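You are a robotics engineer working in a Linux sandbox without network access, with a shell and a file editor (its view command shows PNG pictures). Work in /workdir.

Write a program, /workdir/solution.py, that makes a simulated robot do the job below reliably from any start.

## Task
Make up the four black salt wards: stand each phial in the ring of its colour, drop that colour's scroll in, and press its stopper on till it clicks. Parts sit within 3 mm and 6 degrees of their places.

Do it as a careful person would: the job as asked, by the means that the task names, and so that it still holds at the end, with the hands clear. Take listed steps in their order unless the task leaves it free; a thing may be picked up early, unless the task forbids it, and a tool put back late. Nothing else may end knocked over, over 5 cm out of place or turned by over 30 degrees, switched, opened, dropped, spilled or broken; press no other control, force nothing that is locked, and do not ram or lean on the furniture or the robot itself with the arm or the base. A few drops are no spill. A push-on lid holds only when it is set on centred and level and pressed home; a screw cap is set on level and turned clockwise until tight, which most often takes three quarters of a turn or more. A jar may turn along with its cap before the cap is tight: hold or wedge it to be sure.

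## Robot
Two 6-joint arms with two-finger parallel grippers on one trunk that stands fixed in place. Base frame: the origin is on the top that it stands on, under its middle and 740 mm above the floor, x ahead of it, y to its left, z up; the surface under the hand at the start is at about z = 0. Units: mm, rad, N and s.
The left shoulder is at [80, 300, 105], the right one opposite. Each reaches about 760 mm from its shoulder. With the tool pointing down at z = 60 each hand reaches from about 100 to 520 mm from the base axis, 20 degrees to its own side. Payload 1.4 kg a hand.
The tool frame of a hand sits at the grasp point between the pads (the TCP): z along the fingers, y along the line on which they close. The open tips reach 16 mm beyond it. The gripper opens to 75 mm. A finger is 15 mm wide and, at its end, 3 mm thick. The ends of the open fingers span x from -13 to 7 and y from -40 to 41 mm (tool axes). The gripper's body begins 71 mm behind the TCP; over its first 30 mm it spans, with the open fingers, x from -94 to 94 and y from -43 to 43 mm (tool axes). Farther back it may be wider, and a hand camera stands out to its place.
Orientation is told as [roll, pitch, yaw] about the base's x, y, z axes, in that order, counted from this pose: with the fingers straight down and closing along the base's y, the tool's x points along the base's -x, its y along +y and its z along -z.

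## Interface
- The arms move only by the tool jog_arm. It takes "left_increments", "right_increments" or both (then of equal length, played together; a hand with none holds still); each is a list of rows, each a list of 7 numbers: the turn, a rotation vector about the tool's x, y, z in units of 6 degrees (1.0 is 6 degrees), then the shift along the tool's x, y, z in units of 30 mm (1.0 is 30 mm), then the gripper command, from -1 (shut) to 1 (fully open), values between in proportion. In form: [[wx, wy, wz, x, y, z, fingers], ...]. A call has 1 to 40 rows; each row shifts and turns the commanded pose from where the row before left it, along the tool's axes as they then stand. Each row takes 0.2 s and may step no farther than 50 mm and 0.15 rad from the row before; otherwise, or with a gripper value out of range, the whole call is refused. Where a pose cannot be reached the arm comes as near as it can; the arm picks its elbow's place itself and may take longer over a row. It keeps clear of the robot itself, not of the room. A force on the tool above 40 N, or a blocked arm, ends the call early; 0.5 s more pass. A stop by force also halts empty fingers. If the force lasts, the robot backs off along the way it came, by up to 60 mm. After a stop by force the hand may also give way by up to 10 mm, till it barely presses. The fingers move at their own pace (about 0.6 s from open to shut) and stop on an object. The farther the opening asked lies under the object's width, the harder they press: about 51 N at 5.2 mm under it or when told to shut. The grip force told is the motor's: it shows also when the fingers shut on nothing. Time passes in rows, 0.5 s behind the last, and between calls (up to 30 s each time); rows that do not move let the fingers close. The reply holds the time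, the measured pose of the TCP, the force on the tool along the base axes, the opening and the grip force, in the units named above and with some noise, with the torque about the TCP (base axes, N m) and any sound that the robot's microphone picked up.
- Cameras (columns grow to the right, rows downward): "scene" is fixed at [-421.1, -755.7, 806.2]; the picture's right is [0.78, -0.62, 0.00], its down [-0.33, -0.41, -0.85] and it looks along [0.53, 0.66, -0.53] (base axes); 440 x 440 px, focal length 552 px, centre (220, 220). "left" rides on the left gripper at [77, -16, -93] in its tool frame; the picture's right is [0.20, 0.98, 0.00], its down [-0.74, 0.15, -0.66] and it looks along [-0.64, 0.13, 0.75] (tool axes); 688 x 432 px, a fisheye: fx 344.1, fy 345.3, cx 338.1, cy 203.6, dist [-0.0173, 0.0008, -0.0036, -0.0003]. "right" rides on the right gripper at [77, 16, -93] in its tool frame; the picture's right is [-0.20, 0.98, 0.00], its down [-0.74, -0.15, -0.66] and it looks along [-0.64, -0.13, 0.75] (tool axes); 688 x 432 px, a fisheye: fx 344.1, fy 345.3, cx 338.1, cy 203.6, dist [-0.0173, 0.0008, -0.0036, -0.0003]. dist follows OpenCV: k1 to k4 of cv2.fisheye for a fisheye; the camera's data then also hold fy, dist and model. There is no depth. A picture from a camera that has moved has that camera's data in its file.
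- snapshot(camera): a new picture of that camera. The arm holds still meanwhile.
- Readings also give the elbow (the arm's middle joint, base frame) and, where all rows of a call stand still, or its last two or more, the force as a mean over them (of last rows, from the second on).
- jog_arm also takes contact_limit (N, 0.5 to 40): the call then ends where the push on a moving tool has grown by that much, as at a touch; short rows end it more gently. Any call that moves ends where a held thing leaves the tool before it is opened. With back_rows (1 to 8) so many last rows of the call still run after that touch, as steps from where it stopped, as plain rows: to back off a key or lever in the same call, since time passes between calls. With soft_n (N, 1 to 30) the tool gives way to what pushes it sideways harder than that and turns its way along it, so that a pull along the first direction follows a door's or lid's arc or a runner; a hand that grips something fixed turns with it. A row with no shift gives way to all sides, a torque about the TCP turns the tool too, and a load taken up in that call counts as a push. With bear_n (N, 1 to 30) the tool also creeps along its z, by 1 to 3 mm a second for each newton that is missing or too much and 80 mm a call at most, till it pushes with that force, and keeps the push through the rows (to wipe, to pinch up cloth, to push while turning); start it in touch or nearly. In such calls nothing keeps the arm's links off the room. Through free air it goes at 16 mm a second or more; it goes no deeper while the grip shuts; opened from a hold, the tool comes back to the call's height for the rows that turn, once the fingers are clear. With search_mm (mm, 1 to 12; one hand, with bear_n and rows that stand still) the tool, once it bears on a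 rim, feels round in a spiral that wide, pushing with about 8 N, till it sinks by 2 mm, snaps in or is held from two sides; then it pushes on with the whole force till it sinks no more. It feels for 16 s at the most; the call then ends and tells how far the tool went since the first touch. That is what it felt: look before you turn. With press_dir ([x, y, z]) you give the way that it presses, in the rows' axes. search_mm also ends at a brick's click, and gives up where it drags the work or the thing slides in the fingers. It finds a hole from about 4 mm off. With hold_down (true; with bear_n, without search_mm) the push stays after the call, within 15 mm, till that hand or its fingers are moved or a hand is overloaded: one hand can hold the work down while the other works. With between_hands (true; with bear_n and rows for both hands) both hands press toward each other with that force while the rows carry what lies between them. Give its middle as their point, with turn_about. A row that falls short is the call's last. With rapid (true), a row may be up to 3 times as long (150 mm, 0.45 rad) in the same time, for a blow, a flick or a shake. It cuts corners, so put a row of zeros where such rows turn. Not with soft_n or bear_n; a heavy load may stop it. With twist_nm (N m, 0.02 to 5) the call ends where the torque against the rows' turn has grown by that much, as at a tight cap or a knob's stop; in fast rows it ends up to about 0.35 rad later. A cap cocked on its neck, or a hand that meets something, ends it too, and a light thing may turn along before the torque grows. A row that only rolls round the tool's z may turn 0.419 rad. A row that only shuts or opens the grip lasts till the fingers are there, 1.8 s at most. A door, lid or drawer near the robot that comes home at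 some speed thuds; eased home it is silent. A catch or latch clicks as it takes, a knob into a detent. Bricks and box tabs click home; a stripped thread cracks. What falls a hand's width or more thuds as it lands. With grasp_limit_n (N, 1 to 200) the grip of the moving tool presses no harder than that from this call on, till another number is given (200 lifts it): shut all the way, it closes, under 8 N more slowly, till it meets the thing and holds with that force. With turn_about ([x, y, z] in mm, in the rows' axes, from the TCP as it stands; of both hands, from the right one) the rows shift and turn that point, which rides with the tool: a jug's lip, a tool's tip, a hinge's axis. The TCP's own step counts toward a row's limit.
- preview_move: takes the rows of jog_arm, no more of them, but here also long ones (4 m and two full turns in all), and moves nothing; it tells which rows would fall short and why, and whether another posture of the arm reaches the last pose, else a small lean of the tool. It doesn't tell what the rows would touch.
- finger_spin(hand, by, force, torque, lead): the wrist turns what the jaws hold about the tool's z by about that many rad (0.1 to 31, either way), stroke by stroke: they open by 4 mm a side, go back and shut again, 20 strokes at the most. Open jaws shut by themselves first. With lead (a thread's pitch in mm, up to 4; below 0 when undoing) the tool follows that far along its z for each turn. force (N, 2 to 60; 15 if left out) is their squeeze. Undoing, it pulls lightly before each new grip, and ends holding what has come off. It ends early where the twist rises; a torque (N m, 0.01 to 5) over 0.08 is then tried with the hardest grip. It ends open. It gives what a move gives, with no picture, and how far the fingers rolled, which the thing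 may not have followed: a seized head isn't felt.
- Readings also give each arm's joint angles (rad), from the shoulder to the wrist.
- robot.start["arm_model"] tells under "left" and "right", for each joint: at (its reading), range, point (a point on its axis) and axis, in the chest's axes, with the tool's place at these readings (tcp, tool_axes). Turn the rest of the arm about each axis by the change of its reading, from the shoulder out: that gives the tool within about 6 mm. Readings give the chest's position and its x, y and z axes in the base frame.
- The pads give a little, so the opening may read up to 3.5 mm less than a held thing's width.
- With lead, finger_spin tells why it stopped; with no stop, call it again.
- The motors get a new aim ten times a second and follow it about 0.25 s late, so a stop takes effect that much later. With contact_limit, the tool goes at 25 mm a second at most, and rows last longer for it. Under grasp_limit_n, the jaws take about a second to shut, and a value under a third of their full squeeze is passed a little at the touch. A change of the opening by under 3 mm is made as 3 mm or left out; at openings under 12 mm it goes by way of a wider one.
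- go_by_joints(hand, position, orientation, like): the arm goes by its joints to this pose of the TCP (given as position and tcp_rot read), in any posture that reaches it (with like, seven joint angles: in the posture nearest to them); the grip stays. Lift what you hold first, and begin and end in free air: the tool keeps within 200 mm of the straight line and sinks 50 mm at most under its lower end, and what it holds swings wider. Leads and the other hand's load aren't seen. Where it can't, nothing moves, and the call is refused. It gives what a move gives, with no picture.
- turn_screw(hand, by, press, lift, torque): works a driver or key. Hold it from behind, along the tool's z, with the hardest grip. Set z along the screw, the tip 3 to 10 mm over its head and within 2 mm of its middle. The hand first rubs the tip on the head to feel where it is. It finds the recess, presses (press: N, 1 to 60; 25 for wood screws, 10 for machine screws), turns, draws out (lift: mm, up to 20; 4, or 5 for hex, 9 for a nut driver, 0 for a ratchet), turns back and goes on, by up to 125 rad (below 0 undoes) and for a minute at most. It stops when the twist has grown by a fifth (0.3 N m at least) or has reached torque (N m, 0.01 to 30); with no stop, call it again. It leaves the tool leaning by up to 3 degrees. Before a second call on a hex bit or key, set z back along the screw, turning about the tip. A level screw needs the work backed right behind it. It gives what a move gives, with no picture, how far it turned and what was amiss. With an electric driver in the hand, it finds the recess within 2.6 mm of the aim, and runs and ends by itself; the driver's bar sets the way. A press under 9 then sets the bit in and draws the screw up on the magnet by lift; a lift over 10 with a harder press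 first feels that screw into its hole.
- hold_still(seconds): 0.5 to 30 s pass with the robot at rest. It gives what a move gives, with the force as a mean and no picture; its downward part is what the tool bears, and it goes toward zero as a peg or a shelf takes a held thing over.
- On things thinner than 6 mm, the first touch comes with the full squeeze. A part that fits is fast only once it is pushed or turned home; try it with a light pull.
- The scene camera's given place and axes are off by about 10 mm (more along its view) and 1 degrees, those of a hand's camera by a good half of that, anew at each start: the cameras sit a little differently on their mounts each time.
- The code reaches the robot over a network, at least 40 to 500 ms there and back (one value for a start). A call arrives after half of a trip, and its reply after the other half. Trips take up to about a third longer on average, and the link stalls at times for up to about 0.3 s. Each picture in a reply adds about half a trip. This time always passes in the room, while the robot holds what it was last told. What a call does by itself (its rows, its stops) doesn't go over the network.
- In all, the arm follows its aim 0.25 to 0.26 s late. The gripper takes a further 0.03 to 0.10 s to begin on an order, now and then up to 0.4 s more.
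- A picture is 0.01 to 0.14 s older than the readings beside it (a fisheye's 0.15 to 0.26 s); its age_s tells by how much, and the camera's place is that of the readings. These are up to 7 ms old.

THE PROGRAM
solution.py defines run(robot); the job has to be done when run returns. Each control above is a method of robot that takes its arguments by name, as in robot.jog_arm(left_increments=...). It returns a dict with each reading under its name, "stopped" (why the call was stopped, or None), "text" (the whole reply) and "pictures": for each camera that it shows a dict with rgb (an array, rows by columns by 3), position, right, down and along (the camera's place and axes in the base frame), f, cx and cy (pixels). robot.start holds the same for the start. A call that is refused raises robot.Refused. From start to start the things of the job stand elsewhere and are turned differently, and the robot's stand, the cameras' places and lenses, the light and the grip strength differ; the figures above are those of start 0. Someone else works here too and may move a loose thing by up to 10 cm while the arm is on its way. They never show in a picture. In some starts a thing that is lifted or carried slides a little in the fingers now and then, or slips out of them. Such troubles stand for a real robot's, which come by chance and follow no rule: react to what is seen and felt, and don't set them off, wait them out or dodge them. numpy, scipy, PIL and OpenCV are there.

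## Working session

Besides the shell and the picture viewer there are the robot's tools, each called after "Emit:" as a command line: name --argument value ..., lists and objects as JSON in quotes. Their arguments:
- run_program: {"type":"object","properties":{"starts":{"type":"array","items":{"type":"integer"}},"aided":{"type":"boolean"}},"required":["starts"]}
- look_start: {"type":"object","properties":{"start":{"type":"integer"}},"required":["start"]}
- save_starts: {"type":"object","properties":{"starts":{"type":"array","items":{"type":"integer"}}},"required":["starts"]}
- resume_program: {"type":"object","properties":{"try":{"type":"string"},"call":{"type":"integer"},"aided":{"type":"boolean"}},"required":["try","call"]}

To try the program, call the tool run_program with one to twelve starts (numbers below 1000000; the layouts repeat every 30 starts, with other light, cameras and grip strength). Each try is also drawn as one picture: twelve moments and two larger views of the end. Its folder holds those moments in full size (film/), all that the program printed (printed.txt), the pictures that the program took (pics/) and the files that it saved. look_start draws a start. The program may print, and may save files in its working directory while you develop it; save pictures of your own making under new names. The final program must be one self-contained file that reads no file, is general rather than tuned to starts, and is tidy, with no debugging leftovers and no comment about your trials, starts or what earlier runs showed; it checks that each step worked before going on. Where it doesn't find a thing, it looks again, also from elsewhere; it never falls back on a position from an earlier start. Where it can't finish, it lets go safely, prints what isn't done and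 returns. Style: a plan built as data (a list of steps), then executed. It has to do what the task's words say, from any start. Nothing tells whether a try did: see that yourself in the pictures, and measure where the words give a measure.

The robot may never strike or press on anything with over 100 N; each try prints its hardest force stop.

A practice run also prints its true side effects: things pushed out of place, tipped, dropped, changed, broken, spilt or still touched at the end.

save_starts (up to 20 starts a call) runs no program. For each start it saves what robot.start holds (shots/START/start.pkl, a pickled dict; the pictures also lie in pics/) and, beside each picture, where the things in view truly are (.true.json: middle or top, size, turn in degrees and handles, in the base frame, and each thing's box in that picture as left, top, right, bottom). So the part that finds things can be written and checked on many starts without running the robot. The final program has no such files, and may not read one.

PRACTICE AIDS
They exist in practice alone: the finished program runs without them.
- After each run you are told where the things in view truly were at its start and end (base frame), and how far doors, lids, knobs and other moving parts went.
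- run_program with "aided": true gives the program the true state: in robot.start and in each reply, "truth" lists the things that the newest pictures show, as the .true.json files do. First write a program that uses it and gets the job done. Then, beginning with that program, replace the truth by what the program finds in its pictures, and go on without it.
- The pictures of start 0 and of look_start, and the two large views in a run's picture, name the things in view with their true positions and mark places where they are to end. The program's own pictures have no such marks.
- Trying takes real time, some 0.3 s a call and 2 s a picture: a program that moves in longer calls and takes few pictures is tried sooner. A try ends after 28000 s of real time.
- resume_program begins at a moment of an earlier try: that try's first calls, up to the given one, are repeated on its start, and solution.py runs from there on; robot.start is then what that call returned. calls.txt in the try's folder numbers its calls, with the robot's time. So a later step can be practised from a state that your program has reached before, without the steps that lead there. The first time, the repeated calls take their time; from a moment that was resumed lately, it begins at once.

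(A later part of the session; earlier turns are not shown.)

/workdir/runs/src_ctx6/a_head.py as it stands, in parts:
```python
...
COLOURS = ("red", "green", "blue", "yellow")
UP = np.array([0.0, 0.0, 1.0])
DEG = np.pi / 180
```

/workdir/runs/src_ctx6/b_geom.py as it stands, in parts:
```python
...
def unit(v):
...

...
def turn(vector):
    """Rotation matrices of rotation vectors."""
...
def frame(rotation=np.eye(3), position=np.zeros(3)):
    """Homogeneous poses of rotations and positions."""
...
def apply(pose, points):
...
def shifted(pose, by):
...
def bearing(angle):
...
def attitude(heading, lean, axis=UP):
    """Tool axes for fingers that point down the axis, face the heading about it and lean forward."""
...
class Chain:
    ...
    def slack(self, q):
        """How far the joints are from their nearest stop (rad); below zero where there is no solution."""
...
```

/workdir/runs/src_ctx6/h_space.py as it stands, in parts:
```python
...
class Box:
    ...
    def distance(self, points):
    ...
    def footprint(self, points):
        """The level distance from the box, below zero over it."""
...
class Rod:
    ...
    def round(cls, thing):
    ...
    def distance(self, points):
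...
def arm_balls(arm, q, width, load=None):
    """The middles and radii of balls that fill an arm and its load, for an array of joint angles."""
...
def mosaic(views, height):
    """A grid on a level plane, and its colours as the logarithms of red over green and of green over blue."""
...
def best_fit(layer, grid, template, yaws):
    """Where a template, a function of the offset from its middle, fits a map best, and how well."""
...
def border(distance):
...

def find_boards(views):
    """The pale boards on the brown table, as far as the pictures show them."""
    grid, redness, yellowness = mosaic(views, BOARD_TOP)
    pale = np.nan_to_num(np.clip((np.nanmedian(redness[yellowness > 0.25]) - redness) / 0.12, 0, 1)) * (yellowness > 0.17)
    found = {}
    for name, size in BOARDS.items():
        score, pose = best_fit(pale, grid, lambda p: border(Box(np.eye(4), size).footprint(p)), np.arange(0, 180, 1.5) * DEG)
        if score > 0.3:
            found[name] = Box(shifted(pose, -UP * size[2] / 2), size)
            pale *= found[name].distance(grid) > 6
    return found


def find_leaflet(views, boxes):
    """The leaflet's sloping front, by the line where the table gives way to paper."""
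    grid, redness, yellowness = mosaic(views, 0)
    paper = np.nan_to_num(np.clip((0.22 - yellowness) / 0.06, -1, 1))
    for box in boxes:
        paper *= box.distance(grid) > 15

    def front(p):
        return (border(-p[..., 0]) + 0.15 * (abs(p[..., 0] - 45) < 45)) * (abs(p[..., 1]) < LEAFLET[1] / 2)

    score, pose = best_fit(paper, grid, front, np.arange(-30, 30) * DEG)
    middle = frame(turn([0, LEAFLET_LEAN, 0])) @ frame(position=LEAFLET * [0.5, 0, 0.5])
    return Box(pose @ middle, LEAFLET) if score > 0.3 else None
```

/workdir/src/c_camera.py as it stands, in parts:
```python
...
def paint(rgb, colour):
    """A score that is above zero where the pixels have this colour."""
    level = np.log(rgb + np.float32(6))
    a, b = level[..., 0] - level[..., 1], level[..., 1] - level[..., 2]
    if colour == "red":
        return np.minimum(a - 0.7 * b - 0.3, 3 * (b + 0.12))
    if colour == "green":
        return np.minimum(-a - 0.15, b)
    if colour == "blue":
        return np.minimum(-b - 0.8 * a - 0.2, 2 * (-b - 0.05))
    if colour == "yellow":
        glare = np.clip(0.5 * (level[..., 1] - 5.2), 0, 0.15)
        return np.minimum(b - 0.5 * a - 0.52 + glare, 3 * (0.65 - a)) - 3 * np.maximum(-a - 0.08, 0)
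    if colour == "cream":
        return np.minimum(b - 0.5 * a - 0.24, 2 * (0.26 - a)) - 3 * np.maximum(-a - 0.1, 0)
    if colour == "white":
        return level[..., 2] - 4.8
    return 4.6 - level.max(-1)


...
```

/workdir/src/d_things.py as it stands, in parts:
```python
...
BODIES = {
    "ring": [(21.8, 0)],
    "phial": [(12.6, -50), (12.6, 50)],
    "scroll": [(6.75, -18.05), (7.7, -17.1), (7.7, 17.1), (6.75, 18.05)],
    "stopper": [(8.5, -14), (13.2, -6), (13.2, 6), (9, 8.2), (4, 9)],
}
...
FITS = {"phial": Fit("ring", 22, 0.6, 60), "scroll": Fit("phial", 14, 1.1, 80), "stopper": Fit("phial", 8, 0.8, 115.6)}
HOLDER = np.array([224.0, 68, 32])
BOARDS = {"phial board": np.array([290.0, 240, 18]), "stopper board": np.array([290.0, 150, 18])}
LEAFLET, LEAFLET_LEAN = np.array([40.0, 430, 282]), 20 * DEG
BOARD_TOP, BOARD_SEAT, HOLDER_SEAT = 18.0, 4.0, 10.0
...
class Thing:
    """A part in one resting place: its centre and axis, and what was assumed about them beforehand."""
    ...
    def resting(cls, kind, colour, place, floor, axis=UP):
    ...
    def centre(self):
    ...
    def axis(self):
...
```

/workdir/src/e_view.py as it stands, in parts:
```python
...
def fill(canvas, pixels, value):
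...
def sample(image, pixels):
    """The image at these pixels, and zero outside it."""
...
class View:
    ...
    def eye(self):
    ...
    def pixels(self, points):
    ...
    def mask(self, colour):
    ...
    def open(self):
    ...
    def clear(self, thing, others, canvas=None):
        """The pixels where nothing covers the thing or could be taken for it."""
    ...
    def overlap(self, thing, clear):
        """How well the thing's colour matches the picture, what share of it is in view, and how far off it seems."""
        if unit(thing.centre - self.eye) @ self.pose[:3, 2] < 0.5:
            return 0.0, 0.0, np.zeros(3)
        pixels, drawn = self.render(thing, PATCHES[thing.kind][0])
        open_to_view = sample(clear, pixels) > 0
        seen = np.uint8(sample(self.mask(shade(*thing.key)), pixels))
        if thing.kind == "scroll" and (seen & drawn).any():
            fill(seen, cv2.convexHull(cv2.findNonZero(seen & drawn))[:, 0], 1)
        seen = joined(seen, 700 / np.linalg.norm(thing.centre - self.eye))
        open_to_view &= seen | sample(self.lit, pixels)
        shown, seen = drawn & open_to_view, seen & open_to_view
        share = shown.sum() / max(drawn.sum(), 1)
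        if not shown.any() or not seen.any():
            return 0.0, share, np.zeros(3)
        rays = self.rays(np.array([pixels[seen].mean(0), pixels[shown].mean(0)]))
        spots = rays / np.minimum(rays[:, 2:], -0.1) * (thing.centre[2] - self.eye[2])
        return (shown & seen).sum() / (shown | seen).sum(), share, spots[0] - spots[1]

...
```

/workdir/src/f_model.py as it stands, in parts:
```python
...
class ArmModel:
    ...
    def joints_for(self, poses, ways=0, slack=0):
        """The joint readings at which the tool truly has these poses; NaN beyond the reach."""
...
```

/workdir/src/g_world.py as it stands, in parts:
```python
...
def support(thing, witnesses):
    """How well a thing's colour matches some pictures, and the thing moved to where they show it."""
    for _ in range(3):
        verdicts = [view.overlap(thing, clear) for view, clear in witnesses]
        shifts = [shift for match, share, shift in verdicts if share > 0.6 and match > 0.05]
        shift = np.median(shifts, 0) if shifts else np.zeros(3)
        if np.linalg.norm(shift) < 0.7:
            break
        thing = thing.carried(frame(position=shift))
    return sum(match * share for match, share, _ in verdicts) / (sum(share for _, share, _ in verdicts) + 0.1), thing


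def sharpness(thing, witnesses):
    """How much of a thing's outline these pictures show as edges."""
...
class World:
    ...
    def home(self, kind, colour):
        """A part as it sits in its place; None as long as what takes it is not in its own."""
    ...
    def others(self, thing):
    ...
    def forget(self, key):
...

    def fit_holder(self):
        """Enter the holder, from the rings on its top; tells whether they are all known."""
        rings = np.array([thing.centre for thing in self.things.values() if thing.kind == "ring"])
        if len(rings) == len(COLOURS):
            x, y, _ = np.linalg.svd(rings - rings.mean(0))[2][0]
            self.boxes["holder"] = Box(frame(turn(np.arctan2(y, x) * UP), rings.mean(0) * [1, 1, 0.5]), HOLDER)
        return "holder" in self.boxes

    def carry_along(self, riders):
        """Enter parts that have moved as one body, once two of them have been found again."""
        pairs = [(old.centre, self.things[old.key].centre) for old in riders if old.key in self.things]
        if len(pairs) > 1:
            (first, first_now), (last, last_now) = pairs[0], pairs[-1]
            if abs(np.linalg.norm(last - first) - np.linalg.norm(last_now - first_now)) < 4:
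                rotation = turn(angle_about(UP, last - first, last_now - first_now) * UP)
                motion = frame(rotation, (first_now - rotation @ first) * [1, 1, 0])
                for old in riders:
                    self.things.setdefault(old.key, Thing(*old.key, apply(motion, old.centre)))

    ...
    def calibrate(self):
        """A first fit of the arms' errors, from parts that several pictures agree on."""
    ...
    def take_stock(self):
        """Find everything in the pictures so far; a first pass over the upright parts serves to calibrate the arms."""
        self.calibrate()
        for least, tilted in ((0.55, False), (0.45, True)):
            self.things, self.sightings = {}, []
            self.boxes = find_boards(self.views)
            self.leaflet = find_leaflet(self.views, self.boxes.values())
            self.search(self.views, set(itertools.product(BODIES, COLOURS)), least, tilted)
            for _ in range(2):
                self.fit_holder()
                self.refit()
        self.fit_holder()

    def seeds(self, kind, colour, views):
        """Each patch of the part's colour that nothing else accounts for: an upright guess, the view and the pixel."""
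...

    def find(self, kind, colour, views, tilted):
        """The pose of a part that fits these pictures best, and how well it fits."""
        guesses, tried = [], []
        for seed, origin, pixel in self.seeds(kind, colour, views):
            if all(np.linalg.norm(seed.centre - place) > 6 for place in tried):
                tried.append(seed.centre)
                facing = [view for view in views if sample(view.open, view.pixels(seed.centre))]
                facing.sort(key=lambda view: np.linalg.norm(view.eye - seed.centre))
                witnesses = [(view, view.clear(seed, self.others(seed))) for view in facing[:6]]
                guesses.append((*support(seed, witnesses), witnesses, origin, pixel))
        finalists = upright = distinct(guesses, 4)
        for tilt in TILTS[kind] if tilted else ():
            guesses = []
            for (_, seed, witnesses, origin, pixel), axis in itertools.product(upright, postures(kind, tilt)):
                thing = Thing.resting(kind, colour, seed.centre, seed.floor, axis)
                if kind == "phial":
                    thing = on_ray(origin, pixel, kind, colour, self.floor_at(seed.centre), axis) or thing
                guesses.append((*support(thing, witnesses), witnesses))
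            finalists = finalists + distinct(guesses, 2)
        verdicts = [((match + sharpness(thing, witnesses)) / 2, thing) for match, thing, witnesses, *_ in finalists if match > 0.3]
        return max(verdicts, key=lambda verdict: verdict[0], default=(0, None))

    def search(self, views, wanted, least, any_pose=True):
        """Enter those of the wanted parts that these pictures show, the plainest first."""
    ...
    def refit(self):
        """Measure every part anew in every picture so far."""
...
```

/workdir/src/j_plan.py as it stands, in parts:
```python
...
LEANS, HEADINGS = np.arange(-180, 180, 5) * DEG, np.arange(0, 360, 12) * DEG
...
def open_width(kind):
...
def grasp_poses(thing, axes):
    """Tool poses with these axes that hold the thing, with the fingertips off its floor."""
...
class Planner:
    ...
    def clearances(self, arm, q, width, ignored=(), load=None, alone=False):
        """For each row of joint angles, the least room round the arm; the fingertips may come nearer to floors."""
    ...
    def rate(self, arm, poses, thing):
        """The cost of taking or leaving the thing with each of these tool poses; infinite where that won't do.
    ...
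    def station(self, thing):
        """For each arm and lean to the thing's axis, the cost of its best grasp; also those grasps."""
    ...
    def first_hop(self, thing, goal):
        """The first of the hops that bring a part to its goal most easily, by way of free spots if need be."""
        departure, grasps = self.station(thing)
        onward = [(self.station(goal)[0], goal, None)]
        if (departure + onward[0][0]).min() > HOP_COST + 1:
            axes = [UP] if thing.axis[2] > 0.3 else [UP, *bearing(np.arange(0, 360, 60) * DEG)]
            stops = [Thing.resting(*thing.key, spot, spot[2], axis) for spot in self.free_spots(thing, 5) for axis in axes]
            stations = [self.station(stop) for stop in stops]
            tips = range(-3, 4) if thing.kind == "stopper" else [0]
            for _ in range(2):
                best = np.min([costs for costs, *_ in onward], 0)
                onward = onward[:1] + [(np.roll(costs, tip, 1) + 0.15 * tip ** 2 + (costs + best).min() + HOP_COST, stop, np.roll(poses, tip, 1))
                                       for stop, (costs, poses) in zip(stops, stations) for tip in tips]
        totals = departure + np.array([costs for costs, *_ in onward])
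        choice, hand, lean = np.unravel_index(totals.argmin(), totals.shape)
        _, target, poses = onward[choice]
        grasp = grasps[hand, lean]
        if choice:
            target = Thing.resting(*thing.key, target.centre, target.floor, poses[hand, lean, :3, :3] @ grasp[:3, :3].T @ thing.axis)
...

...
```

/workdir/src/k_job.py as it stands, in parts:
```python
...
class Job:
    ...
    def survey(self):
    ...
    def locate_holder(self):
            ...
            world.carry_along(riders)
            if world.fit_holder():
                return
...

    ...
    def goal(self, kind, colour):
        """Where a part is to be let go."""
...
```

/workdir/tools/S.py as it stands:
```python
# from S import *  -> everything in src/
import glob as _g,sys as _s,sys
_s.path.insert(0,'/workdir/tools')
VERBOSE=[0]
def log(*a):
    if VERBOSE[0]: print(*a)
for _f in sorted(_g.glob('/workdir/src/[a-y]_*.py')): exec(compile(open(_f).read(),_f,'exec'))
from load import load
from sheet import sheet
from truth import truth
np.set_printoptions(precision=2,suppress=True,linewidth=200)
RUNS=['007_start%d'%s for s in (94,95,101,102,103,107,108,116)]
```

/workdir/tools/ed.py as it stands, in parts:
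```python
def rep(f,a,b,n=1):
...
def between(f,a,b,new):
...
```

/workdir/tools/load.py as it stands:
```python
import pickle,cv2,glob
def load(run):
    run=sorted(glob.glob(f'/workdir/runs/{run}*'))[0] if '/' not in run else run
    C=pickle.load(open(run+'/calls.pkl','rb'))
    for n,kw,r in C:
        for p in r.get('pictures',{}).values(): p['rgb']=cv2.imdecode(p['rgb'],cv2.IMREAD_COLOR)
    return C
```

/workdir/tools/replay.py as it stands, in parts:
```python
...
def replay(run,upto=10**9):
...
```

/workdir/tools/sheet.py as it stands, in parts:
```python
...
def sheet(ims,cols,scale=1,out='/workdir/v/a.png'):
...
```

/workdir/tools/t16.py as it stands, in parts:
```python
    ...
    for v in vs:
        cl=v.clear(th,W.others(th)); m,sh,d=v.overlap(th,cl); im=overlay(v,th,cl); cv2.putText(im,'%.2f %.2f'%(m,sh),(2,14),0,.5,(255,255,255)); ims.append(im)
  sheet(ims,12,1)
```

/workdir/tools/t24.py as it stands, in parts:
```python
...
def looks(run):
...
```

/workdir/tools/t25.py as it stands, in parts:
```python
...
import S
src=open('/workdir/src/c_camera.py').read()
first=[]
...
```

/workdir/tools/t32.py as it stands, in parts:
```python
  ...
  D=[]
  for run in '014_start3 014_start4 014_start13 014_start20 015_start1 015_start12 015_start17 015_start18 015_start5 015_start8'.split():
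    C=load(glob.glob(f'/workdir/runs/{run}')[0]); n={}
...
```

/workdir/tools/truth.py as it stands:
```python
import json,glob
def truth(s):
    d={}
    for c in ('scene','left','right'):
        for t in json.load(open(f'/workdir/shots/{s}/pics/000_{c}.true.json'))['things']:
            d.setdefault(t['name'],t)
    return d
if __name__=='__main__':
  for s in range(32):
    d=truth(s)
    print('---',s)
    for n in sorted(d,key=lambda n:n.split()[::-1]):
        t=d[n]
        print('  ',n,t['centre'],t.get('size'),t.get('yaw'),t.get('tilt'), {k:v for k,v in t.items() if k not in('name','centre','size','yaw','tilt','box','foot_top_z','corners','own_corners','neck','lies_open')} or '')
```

View /workdir/v/a.png

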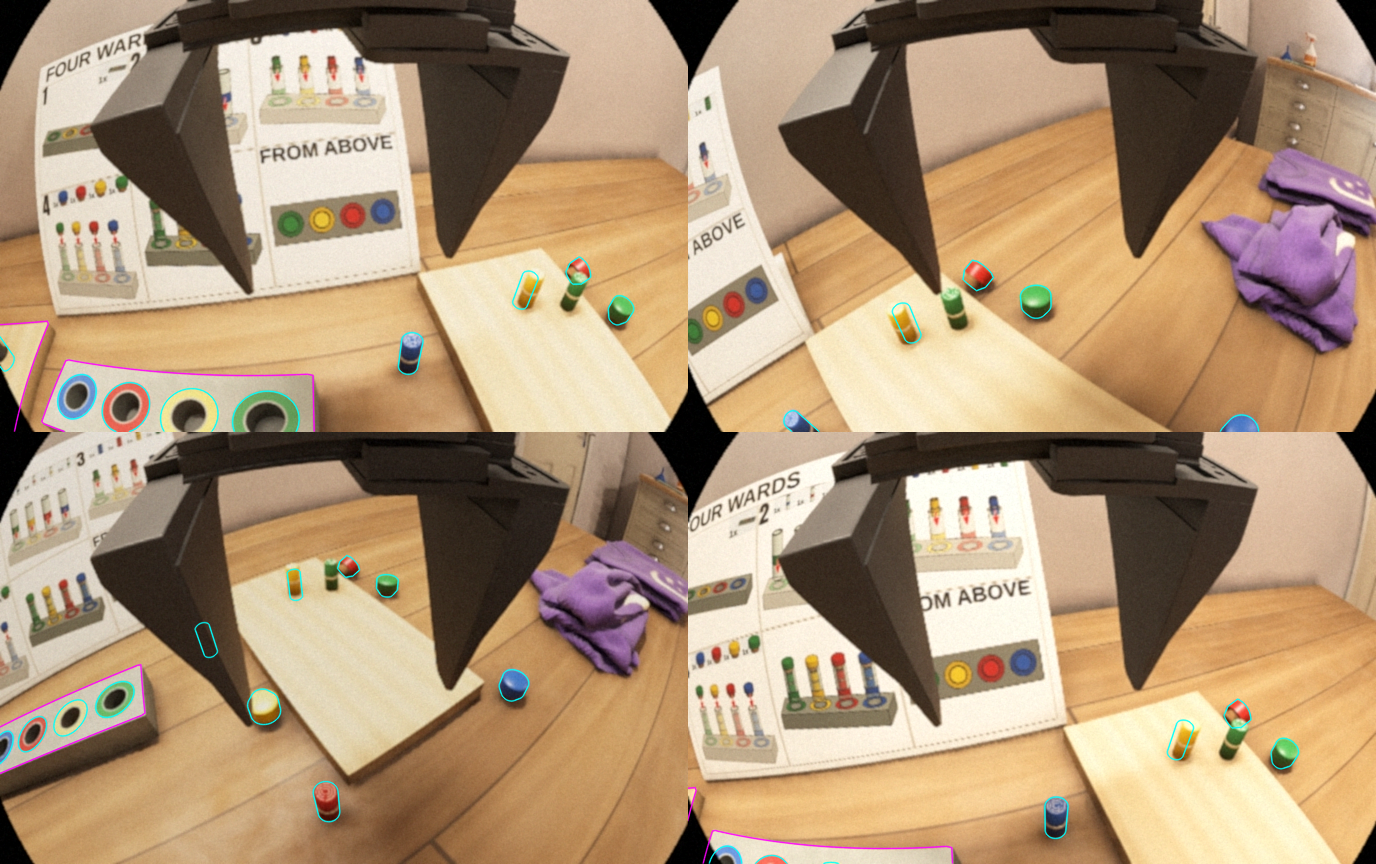

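```bash
cd /workdir/tools; cat > t34.py <<'E'
# cache calibrated survey views
from t12 import *
for run in sys.argv[1:]:
    W,T,C=replay(run,10**9 if run[:3]=='007' else 50); W.calibrate(); W.boxes=find_boards(W.views); W.search(W.views,set(itertools.product(BODIES,COLOURS)),.55,False); W.refit()
    pickle.dump((mosaic(W.views,BOARD_TOP),mosaic(W.views,0),T),open(f'../v/mos_{run}.pkl','wb'))
E
export OMP_NUM_THREADS=1; (python3 t34.py 015_start12 015_start5 015_start1 015_start17 015_start18 015_start8 014_start3 014_start4 014_start13 & python3 t34.py 014_start20 012_start2 007_start94 007_start95 007_start101 007_start102 007_start103 007_start107 007_start108 007_start116; wait)
cat > t35.py <<'E'
from S import *
import pickle,glob
ims=[]
for f in sorted(glob.glob('../v/mos_*.pkl')):
    (grid,a,b),_,T=pickle.load(open(f,'rb')); out=[]
    for n,size in BOARDS.items():
        t=T[n]; box=Box(frame(turn((t['yaw']+90)*DEG*UP),t['centre']),size); d=box.footprint(grid)
        for m in (d<-8,(d>8)&(d<30)): out.append('%.2f %.2f'%(np.nanmedian(a[m]),np.nanmedian(b[m])))
    print(f[9:-4],' | '.join(out),' med %.2f'%np.nanmedian(a[b>.25]))
    if f[9:-4] in ('015_start12','014_start13','014_start3'):
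        pale = np.nan_to_num(np.clip((np.nanmedian(a[b > 0.25]) - a) / 0.12, 0, 1)) * (b > 0.17)
        ims+=[np.uint8(np.clip(np.nan_to_num(x),0,1)*255)[::-1,::-1,None].repeat(3,2) for x in (a*2,b*1.6,pale)]
sheet(ims,3)
E
rm -f ../v/a.png; python3 t35.py
```

```text
007_start101 0.13 0.27 | 0.27 0.34 | 0.13 0.25 | 0.27 0.32  med 0.29
007_start102 0.10 0.26 | 0.25 0.33 | 0.05 0.18 | 0.21 0.28  med 0.23
007_start103 0.19 0.35 | 0.33 0.41 | 0.24 0.39 | 0.38 0.44  med 0.35
007_start107 0.11 0.30 | 0.26 0.39 | 0.04 0.29 | 0.24 0.40  med 0.25
007_start108 0.15 0.33 | 0.25 0.36 | 0.14 0.29 | 0.25 0.34  med 0.24
007_start116 0.16 0.38 | 0.31 0.44 | 0.08 0.26 | 0.28 0.41  med 0.29
007_start94 0.14 0.32 | 0.26 0.37 | 0.15 0.30 | 0.28 0.34  med 0.27
007_start95 0.14 0.39 | 0.28 0.47 | 0.10 0.28 | 0.28 0.41  med 0.29
012_start2 0.14 0.34 | 0.28 0.41 | 0.01 0.18 | 0.25 0.38  med 0.28
014_start13 0.16 0.40 | 0.31 0.46 | 0.13 0.37 | 0.31 0.47  med 0.30
014_start20 0.13 0.29 | 0.27 0.36 | 0.08 0.19 | 0.24 0.32  med 0.26
014_start3 0.16 0.36 | 0.32 0.45 | 0.09 0.22 | 0.28 0.40  med 0.31
014_start4 0.08 0.31 | 0.27 0.39 | 0.04 0.19 | 0.23 0.35  med 0.26
015_start1 0.16 0.33 | 0.32 0.41 | 0.07 0.23 | 0.27 0.40  med 0.28
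015_start12 0.10 0.31 | 0.26 0.42 | 0.06 0.17 | 0.25 0.40  med 0.25
015_start17 0.17 0.33 | 0.33 0.41 | 0.19 0.29 | 0.36 0.41  med 0.35
015_start18 0.13 0.34 | 0.26 0.40 | 0.15 0.29 | 0.33 0.40  med 0.28
015_start5 0.17 0.35 | 0.31 0.42 | 0.08 0.22 | 0.25 0.36  med 0.27
015_start8 0.12 0.34 | 0.26 0.43 | 0.05 0.22 | 0.23 0.37  med 0.26
```

View /workdir/v/a.png

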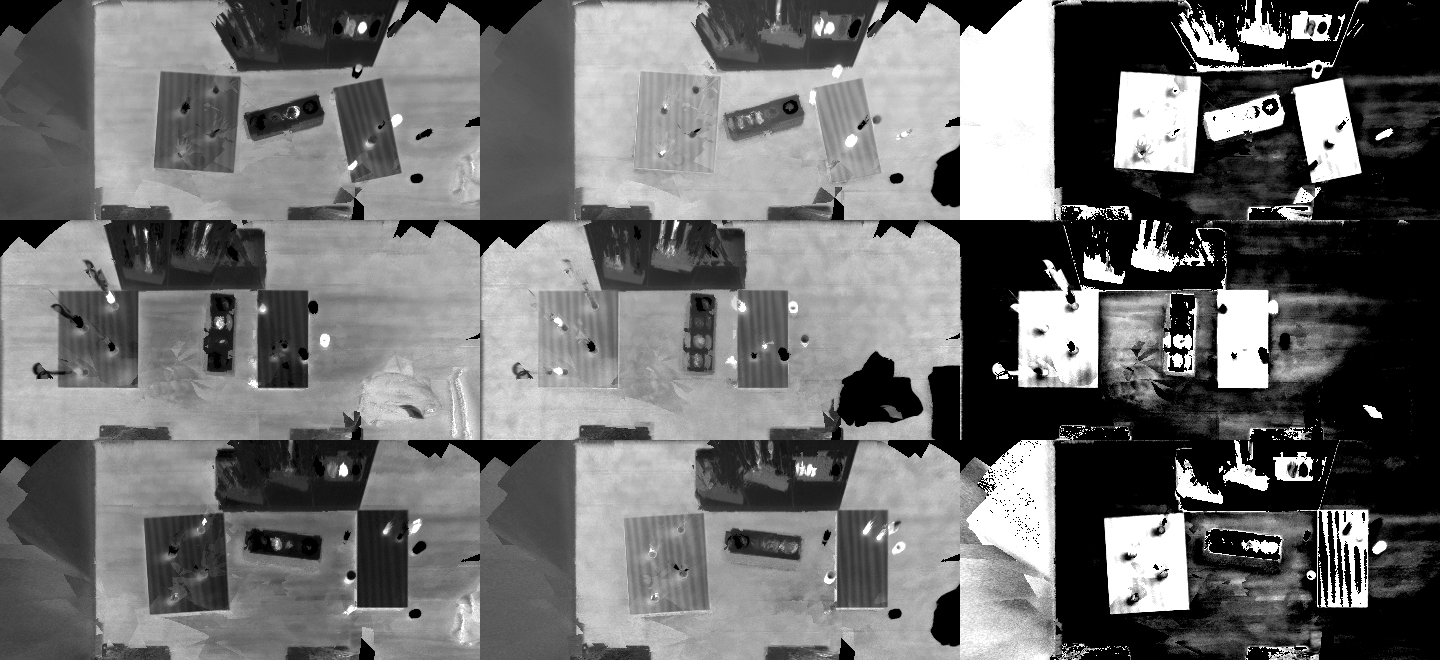

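```bash
cd /workdir/tools; python3 - <<'E'
from ed import *
between('h_space.py','def find_boards(views):','    def front(p):','''def find_boards(views):
    """The pale boards on the brown table, as far as the pictures show them."""
    grid, redness, yellowness = mosaic(views, BOARD_TOP)
    pale = np.clip((np.nanmedian(redness[yellowness > 0.25]) - redness - 0.06) / 0.06, -1, 1)
    pale = np.nan_to_num(pale) * ((pale < 0) | (yellowness - redness > 0.06))
    found = {}
    for name, size in BOARDS.items():
        score, pose = best_fit(pale, grid, lambda p: border(Box(np.eye(4), size).footprint(p)), np.arange(0, 180, 1.5) * DEG)
        log("   board", name, round(score, 2))  # DBG
        if score > 0.6:
            found[name] = Box(shifted(pose, -UP * size[2] / 2), size)
            pale *= found[name].distance(grid) > 6
    return found


def find_leaflet(views, boxes):
    """The leaflet's sloping front, by the line where the table gives way to paper."""
    grid, _, yellowness = mosaic(views, 0)
    paper = np.nan_to_num(np.clip((np.nanmedian(yellowness[yellowness > 0.22]) - 0.15 - yellowness) / 0.06, -1, 1))
    for box in boxes:
        paper *= box.distance(grid) > 15

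''')
rep('h_space.py','''    middle = frame(turn([0, LEAFLET''','''    log("   leaflet", round(score, 2))  # DBG
    middle = frame(turn([0, LEAFLET''')
rep('c_camera.py','''    if colour == "white":''','''    if colour == "glare":
        return np.minimum(level[..., 1] - 5.3, 0.15 - a)
    if colour == "white":''')
rep('e_view.py','''        if thing.kind == "scroll" and (seen & drawn).any():
            fill(seen, cv2.convexHull(cv2.findNonZero(seen & drawn))[:, 0], 1)
''','''        if thing.kind in ("scroll", "stopper") and (seen & drawn).any():
            hull = np.zeros_like(seen)
            fill(hull, cv2.convexHull(cv2.findNonZero(seen & drawn))[:, 0], 1)
            seen |= hull & (thing.kind == "scroll" or sample(self.mask("glare"), pixels))
''')
E
cat > t35.py <<'E'
from S import *
import S as M,pickle,glob
for f in sorted(glob.glob('../v/mos_*.pkl')):
    m18,m0,T=pickle.load(open(f,'rb')); M.mosaic=lambda v,h:m18 if h else m0; sc=[]; M.log=lambda *a:sc.append(a[-1])
    B=find_boards(0); L=find_leaflet(0,B.values()); tt=T['ward set leaflet']
    print(f[9:-4],np.array(sc),*[(b.pose[:2,3]-T[n]['centre'][:2]).round() for n,b in B.items()],(apply(L.pose,np.array([-20,0,-141.]))-tt['centre']+96.5*bearing((tt['yaw']+90)*DEG))[:2].round(),'%.0f'%((np.arctan2(L.pose[1,0],L.pose[0,0])/DEG-tt['yaw'])%180-90))
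E
python3 t35.py
```

```text
007_start101 [1.35 1.67 1.34] [1. 1.] [0. 0.] [4. 5.] 0
007_start102 [1.76 1.72 1.33] [3. 1.] [0. 0.] [ 8. -5.] 0
007_start103 [1.61 1.78 1.28] [0. 0.] [0. 3.] [ 4. -3.] 1
007_start107 [1.8  1.76 1.31] [2. 1.] [ 1. -1.] [5. 1.] 0
007_start108 [1.29 1.42 1.32] [0. 2.] [ 2. -3.] [8. 4.] 0
007_start116 [1.54 1.69 1.38] [1. 1.] [0. 0.] [8. 4.] 0
007_start94 [1.36 1.67 1.36] [0. 2.] [ 1. -2.] [5. 4.] 0
007_start95 [1.34 1.7  1.28] [3. 2.] [ 2. -1.] [8. 0.] 1
012_start2 [1.58 1.78 1.37] [-1.  0.] [0. 0.] [3. 7.] -1
014_start13 [1.9  1.84 1.32] [0. 0.] [0. 0.] [ 4. -3.] 1
014_start20 [1.52 1.81 1.34] [3. 1.] [0. 0.] [7. 4.] 0
014_start3 [1.69 1.53 1.32] [0. 2.] [0. 0.] [8. 4.] 0
014_start4 [1.55 1.64 1.34] [0. 2.] [1. 1.] [5. 4.] 0
015_start1 [1.55 1.72 1.39] [ 2. -1.] [ 0. -2.] [6. 4.] 0
015_start12 [1.83 1.84 1.36] [3. 1.] [3. 0.] [8. 1.] 0
015_start17 [1.67 1.84 1.31] [2. 1.] [ 1. -1.] [ 5. -2.] 0
015_start18 [1.39 1.81 1.35] [3. 2.] [ 2. -3.] [8. 1.] 0
015_start5 [1.34 1.72 1.29] [3. 2.] [ 2. -1.] [5. 0.] 0
015_start8 [1.62 1.64 1.35] [3. 1.] [0. 0.] [6. 3.] 0
```

```bash
cd /workdir/tools; sed -n '/^press green/,$p' ../runs/015_start5/log.txt | grep -v "route room" | head -12 | cut -c1-150; rm -f ../v/a.png; python3 - <<'E'
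from t24 import *
P=np.array([509,-124,16.]); ims=[]
L=sorted(((np.linalg.norm(v.eye-P),l['view'],v) for l,v in looks('015_start5') if unit(P-v.eye)@v.pose[:3,2]>.75 and sample(v.open,v.pixels(P))),key=lambda x:x[:2])
seen=[]
for d,n,v in L:
    if any(np.linalg.norm(v.eye-e)<40 for e in seen): continue
    seen.append(v.eye); c=cv2.getRectSubPix(v.image,(130,130),tuple(map(float,v.pixels(P))))[::-1,::-1]; ims.append(cv2.resize(c,None,fx=3,fy=3,interpolation=cv2.INTER_CUBIC)); print(n,v.eye.round())
    if len(ims)==4: break
sheet(ims,4)
E
```

```text
press green 245
   hop green stopper left lean -180 cost inf direct inf to [310.5  10.2 115.8   0.    0.    1. ]
  SETBACK no grasp brings the green stopper to its place
press green 245
  locate ('stopper', 'green') [ 513.4  -123.44   13.53]
   view 69 rph:0 bph:1 bsc:3 [-0.02  0.01  0.01  0.01  0.04  0.  ]
   view 70 bst:2 rst:1 [-0.   -0.02 -0.01  0.02  0.   -0.07]
   view 71  [0. 0. 0. 0. 0. 0.]
   view 72  [0. 0. 0. 0. 0. 0.]
   view 73  [0. 0. 0. 0. 0. 0.]
   view 74 bst:1 yst:1 [-0.03 -0.01 -0.02 -0.03  0.04  0.02]
   view 75 gri:1 bst:1 yst:1 gph:1 gsc:2 ysc:1 [ 0.01  0.01  0.   -0.04 -0.08  0.05]
53 [315. -76. 104.]
49 [ 316. -254.  115.]
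125 [ 336. -170.  232.]
58 [ 227. -166.  143.]
```

View /workdir/v/a.png

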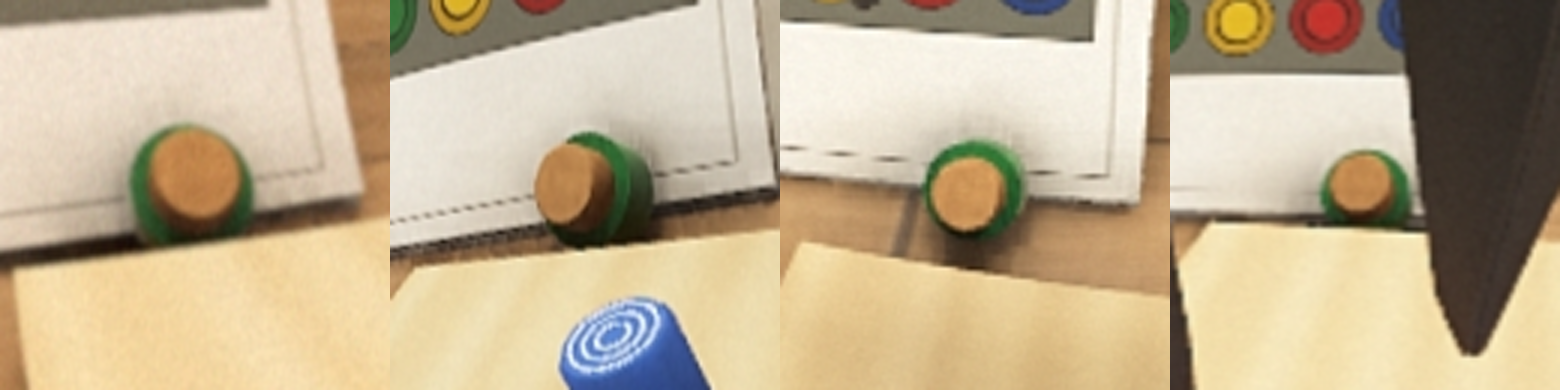

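```bash
cd /workdir/tools; cat > off.py <<'E'
# offline(run) -> Job after the recorded survey, with the current source (cached)
from S import *
import glob,pickle,os,time
class Fake:
    Refused=KeyError
    def __init__(s,C): s.C=C; s.i=0; s.start=C[0][2]
    def __getattr__(s,name):
        if name.startswith('__') or name=='C': raise AttributeError
        def f(**kw):
            s.i+=1; assert s.C[s.i][0]==name; return s.C[s.i][2]
        return f
def offline(run,fresh=False):
    f=f'/workdir/v/job_{run}.pkl'
    if fresh or not os.path.exists(f):
        J=Job(Fake(load(glob.glob(f'/workdir/runs/{run}')[0]))); J.survey()
        for a in J.arms: a.robot=None
        for v in J.world.views: v.masks={}
        pickle.dump(J,open(f,'wb'))
    return pickle.load(open(f,'rb'))
E
cat > t36.py <<'E'
from off import *
J=offline('015_start5'); W=J.world; P=J.planner
for c in COLOURS: W.things.pop(('scroll',c))
t=W.things['stopper','green']; print(t.state,W.leaflet.distance(t.centre),[(str(x),x.centre.round()) for x in W.things.values() if x.kind=='stopper'])
arm=J.arms[1]
for lean in range(15,60,5):
    g=grasp_poses(t,attitude(np.arctan2(t.axis[1],t.axis[0]),lean*DEG)[None]); q=arm.joints_for(g); m,r=arm_balls(arm,q,open_width('stopper'))
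    d=W.leaflet.distance(m)[0]+3-r; b=W.boxes['stopper board'].distance(m)[0]-r
    print(lean,'slack %.0f'%(arm.chain.slack(q)[0]/DEG),'room',P.clearances(arm,q,44.4,[t.key],alone=True),'leaf',d.min().round(1),r[d.argmin()],'board',b.min().round(1),r[b.argmin()],P.rate(arm,g,t))
c,g=P.station(t); print([(h,round(LEANS[i]/DEG),c[h,i].round(1)) for h,i in zip(*np.where(np.isfinite(c)))])
VERBOSE[0]=1
W.things['phial','green']=W.home('phial','green'); P.first_hop(t,J.goal('stopper','green'))
E
python3 t36.py
```

```text
[ 512.89 -126.04   14.21    0.7    -0.02   -0.66] 13.483273546826489 [('red stopper', array([ 479., -273.,   14.])), ('blue stopper', array([ 272., -202.,   32.])), ('yellow stopper', array([ 347., -270.,   15.])), ('green stopper', array([ 513., -126.,   14.]))]
15 slack 32 room [-28.52] leaf -28.5 17.0 board 20.6 2.9 [inf]
20 slack 41 room [-19.64] leaf -19.6 17.0 board 19.7 2.9 [inf]
25 slack 50 room [-10.61] leaf -10.6 17.0 board 18.2 3.6 [inf]
30 slack 58 room [-1.52] leaf -1.5 17.0 board 16.6 3.6 [inf]
35 slack 66 room [7.58] leaf 7.6 17.0 board 15.1 3.6 [1.96]
40 slack 72 room [6.18] leaf 8.0 1.5 board 6.2 21.0 [3.08]
45 slack 66 room [-5.33] leaf 8.2 1.5 board -5.3 21.0 [inf]
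50 slack 61 room [-16.99] leaf 8.4 1.5 board -17.0 21.0 [inf]
55 slack 55 room [-28.71] leaf 8.6 1.5 board -28.7 21.0 [inf]
[(np.int64(0), 175, np.float64(6.2)), (np.int64(1), 165, np.float64(4.6)), (np.int64(1), 170, np.float64(1.9)), (np.int64(1), 175, np.float64(5.2))]
   hop green stopper left lean -180 cost inf direct inf to [311.4   9.6 116.    0.    0.    1. ]
```

```bash
cd /workdir/tools; python3 - <<'E'
from ed import *
rep('j_plan.py','''            axes = [UP] if thing.axis[2] > 0.3 else [UP, *bearing(np.arange(0, 360, 60) * DEG)]
''','''            axes = [UP] if thing.axis[2] > 0.3 else [UP, *bearing(np.arange(0, 360, 60) * DEG)]
            axes += [-UP] if thing.axis[2] < -0.3 else []
''')
rep('j_plan.py','''            for _ in range(2):
                best =''','''            for _ in range(3):
                best =''')
between('g_world.py','    def fit_holder(self):','    def carry_along','''    def fit_holder(self, views):
        """Enter the holder, from the rings on its top; tells whether they are all known.

        A single ring that is missing is taken to be on that free place in the row which looks most like it.
        """
        rings = np.array([thing.centre for thing in self.things.values() if thing.kind == "ring"])
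        if len(rings) < len(COLOURS) - 1:
            return False
        row = np.linalg.svd(rings - rings.mean(0))[2][0]
        for colour in (colour for colour in COLOURS if ("ring", colour) not in self.things):
            places = [ring + side * RING_PITCH * row for ring in rings for side in (1, -1)]
            gaps = np.linalg.norm(np.array(places)[:, None] - rings, axis=2) / RING_PITCH
            guesses = [Thing("ring", colour, place) for place, gap in zip(places, gaps) if 0.5 < gap.min() and gap.max() < 3.5]
            matches = [support(guess, self.witnesses(guess, views))[0] for guess in guesses]
            if max(matches, default=0) < 0.15:
                return False
            self.things["ring", colour] = guesses[np.argmax(matches)]
            rings = np.vstack([rings, self.things["ring", colour].centre])
        self.boxes["holder"] = Box(frame(turn(np.arctan2(row[1], row[0]) * UP), rings.mean(0) * [1, 1, 0.5]), HOLDER)
        return True

''')
rep('g_world.py','self.fit_holder()','self.fit_holder(self.views)',2)
rep('k_job.py','world.fit_holder()','world.fit_holder(views[-6:])')
rep('d_things.py','HOLDER = np.array([224.0, 68, 32])','HOLDER, RING_PITCH = np.array([224.0, 68, 32]), 54.0')
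rep('g_world.py','''                facing = [view for view in views if sample(view.open, view.pixels(seed.centre))]
                facing.sort(key=lambda view: np.linalg.norm(view.eye - seed.centre))
                witnesses = [(view, view.clear(seed, self.others(seed))) for view in facing[:6]]
''','''                witnesses = self.witnesses(seed, views)
''')
rep('g_world.py','''    def find(self, kind, colour, views, tilted):''','''    def witnesses(self, thing, views):
        """The nearest pictures of a thing's place, each with the pixels that count for it."""
        facing = [view for view in views if sample(view.open, view.pixels(thing.centre))]
        facing.sort(key=lambda view: np.linalg.norm(view.eye - thing.centre))
        return [(view, view.clear(thing, self.others(thing))) for view in facing[:6]]

    def find(self, kind, colour, views, tilted):''')
E
python3 t36.py | tail -1; cat > t37.py <<'E'
from t12 import *
W,T,C=replay('007_start95'); W.take_stock(); print(W.things.get(('stopper','green')),W.leaflet.distance(np.array([511,-124,14.])))
W.forget(('stopper','green'))
for s,v,p in W.seeds('stopper','green',W.views): print(W.views.index(v),s.centre.round(),round(support(s,W.witnesses(s,W.views))[0],2))
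t=Thing.resting('stopper','green',[511,-125],0,unit(np.array([.75,-.1,-.66]))); w=W.witnesses(t,W.views); m,t=support(t,w); print(m,t.state,sharpness(t,w),[(W.views.index(v),np.round(v.overlap(t,c)[:2],2)) for v,c in w])
print(W.find('stopper','green',W.views,True)[0])
ims=[]
for v,c in w:
    x=tuple(map(float,v.pixels(t.centre))); a=cv2.getRectSubPix(v.image,(70,70),x); m=cv2.getRectSubPix(np.uint8(v.mask('green'))*255,(70,70),x)
    ims.append(cv2.resize(np.vstack([a[::-1,::-1],m[::-1,::-1,None].repeat(3,2)]),None,fx=3,fy=3))
sheet(ims,6)
E
rm -f ../v/a.png; python3 t37.py
```

```text
   hop green stopper right lean 170 cost 38.3 direct inf to [ 245.  -117.    27.6    0.1    0.1   -1. ]
None 20.763056559918873
7 [ 514. -133.   14.] 0.16
7 [ 497. -141.   32.] 0.13
8 [ 519. -128.   14.] 0.16
8 [ 499. -130.   32.] 0.13
9 [ 516. -133.   14.] 0.16
9 [ 500. -147.   32.] 0.13
10 [ 515. -134.   14.] 0.16
10 [ 491. -148.   32.] 0.13
11 [ 514. -135.   14.] 0.16
11 [ 488. -152.   32.] 0.13
18 [ 513. -113.   14.] 0.17
18 [496. -87.  32.] 0.08
19 [ 511. -112.   14.] 0.19
19 [486. -84.  32.] 0.08
0.14738814682607201 [ 520.25 -126.23   13.89    0.75   -0.1    -0.66] 0.6358318324476029 [(8, array([0.15, 1.  ])), (7, array([0.22, 0.88])), (9, array([0.23, 1.  ])), (10, array([0.16, 1.  ])), (6, array([0.03, 1.  ])), (3, array([0.11, 1.  ]))]
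0
```

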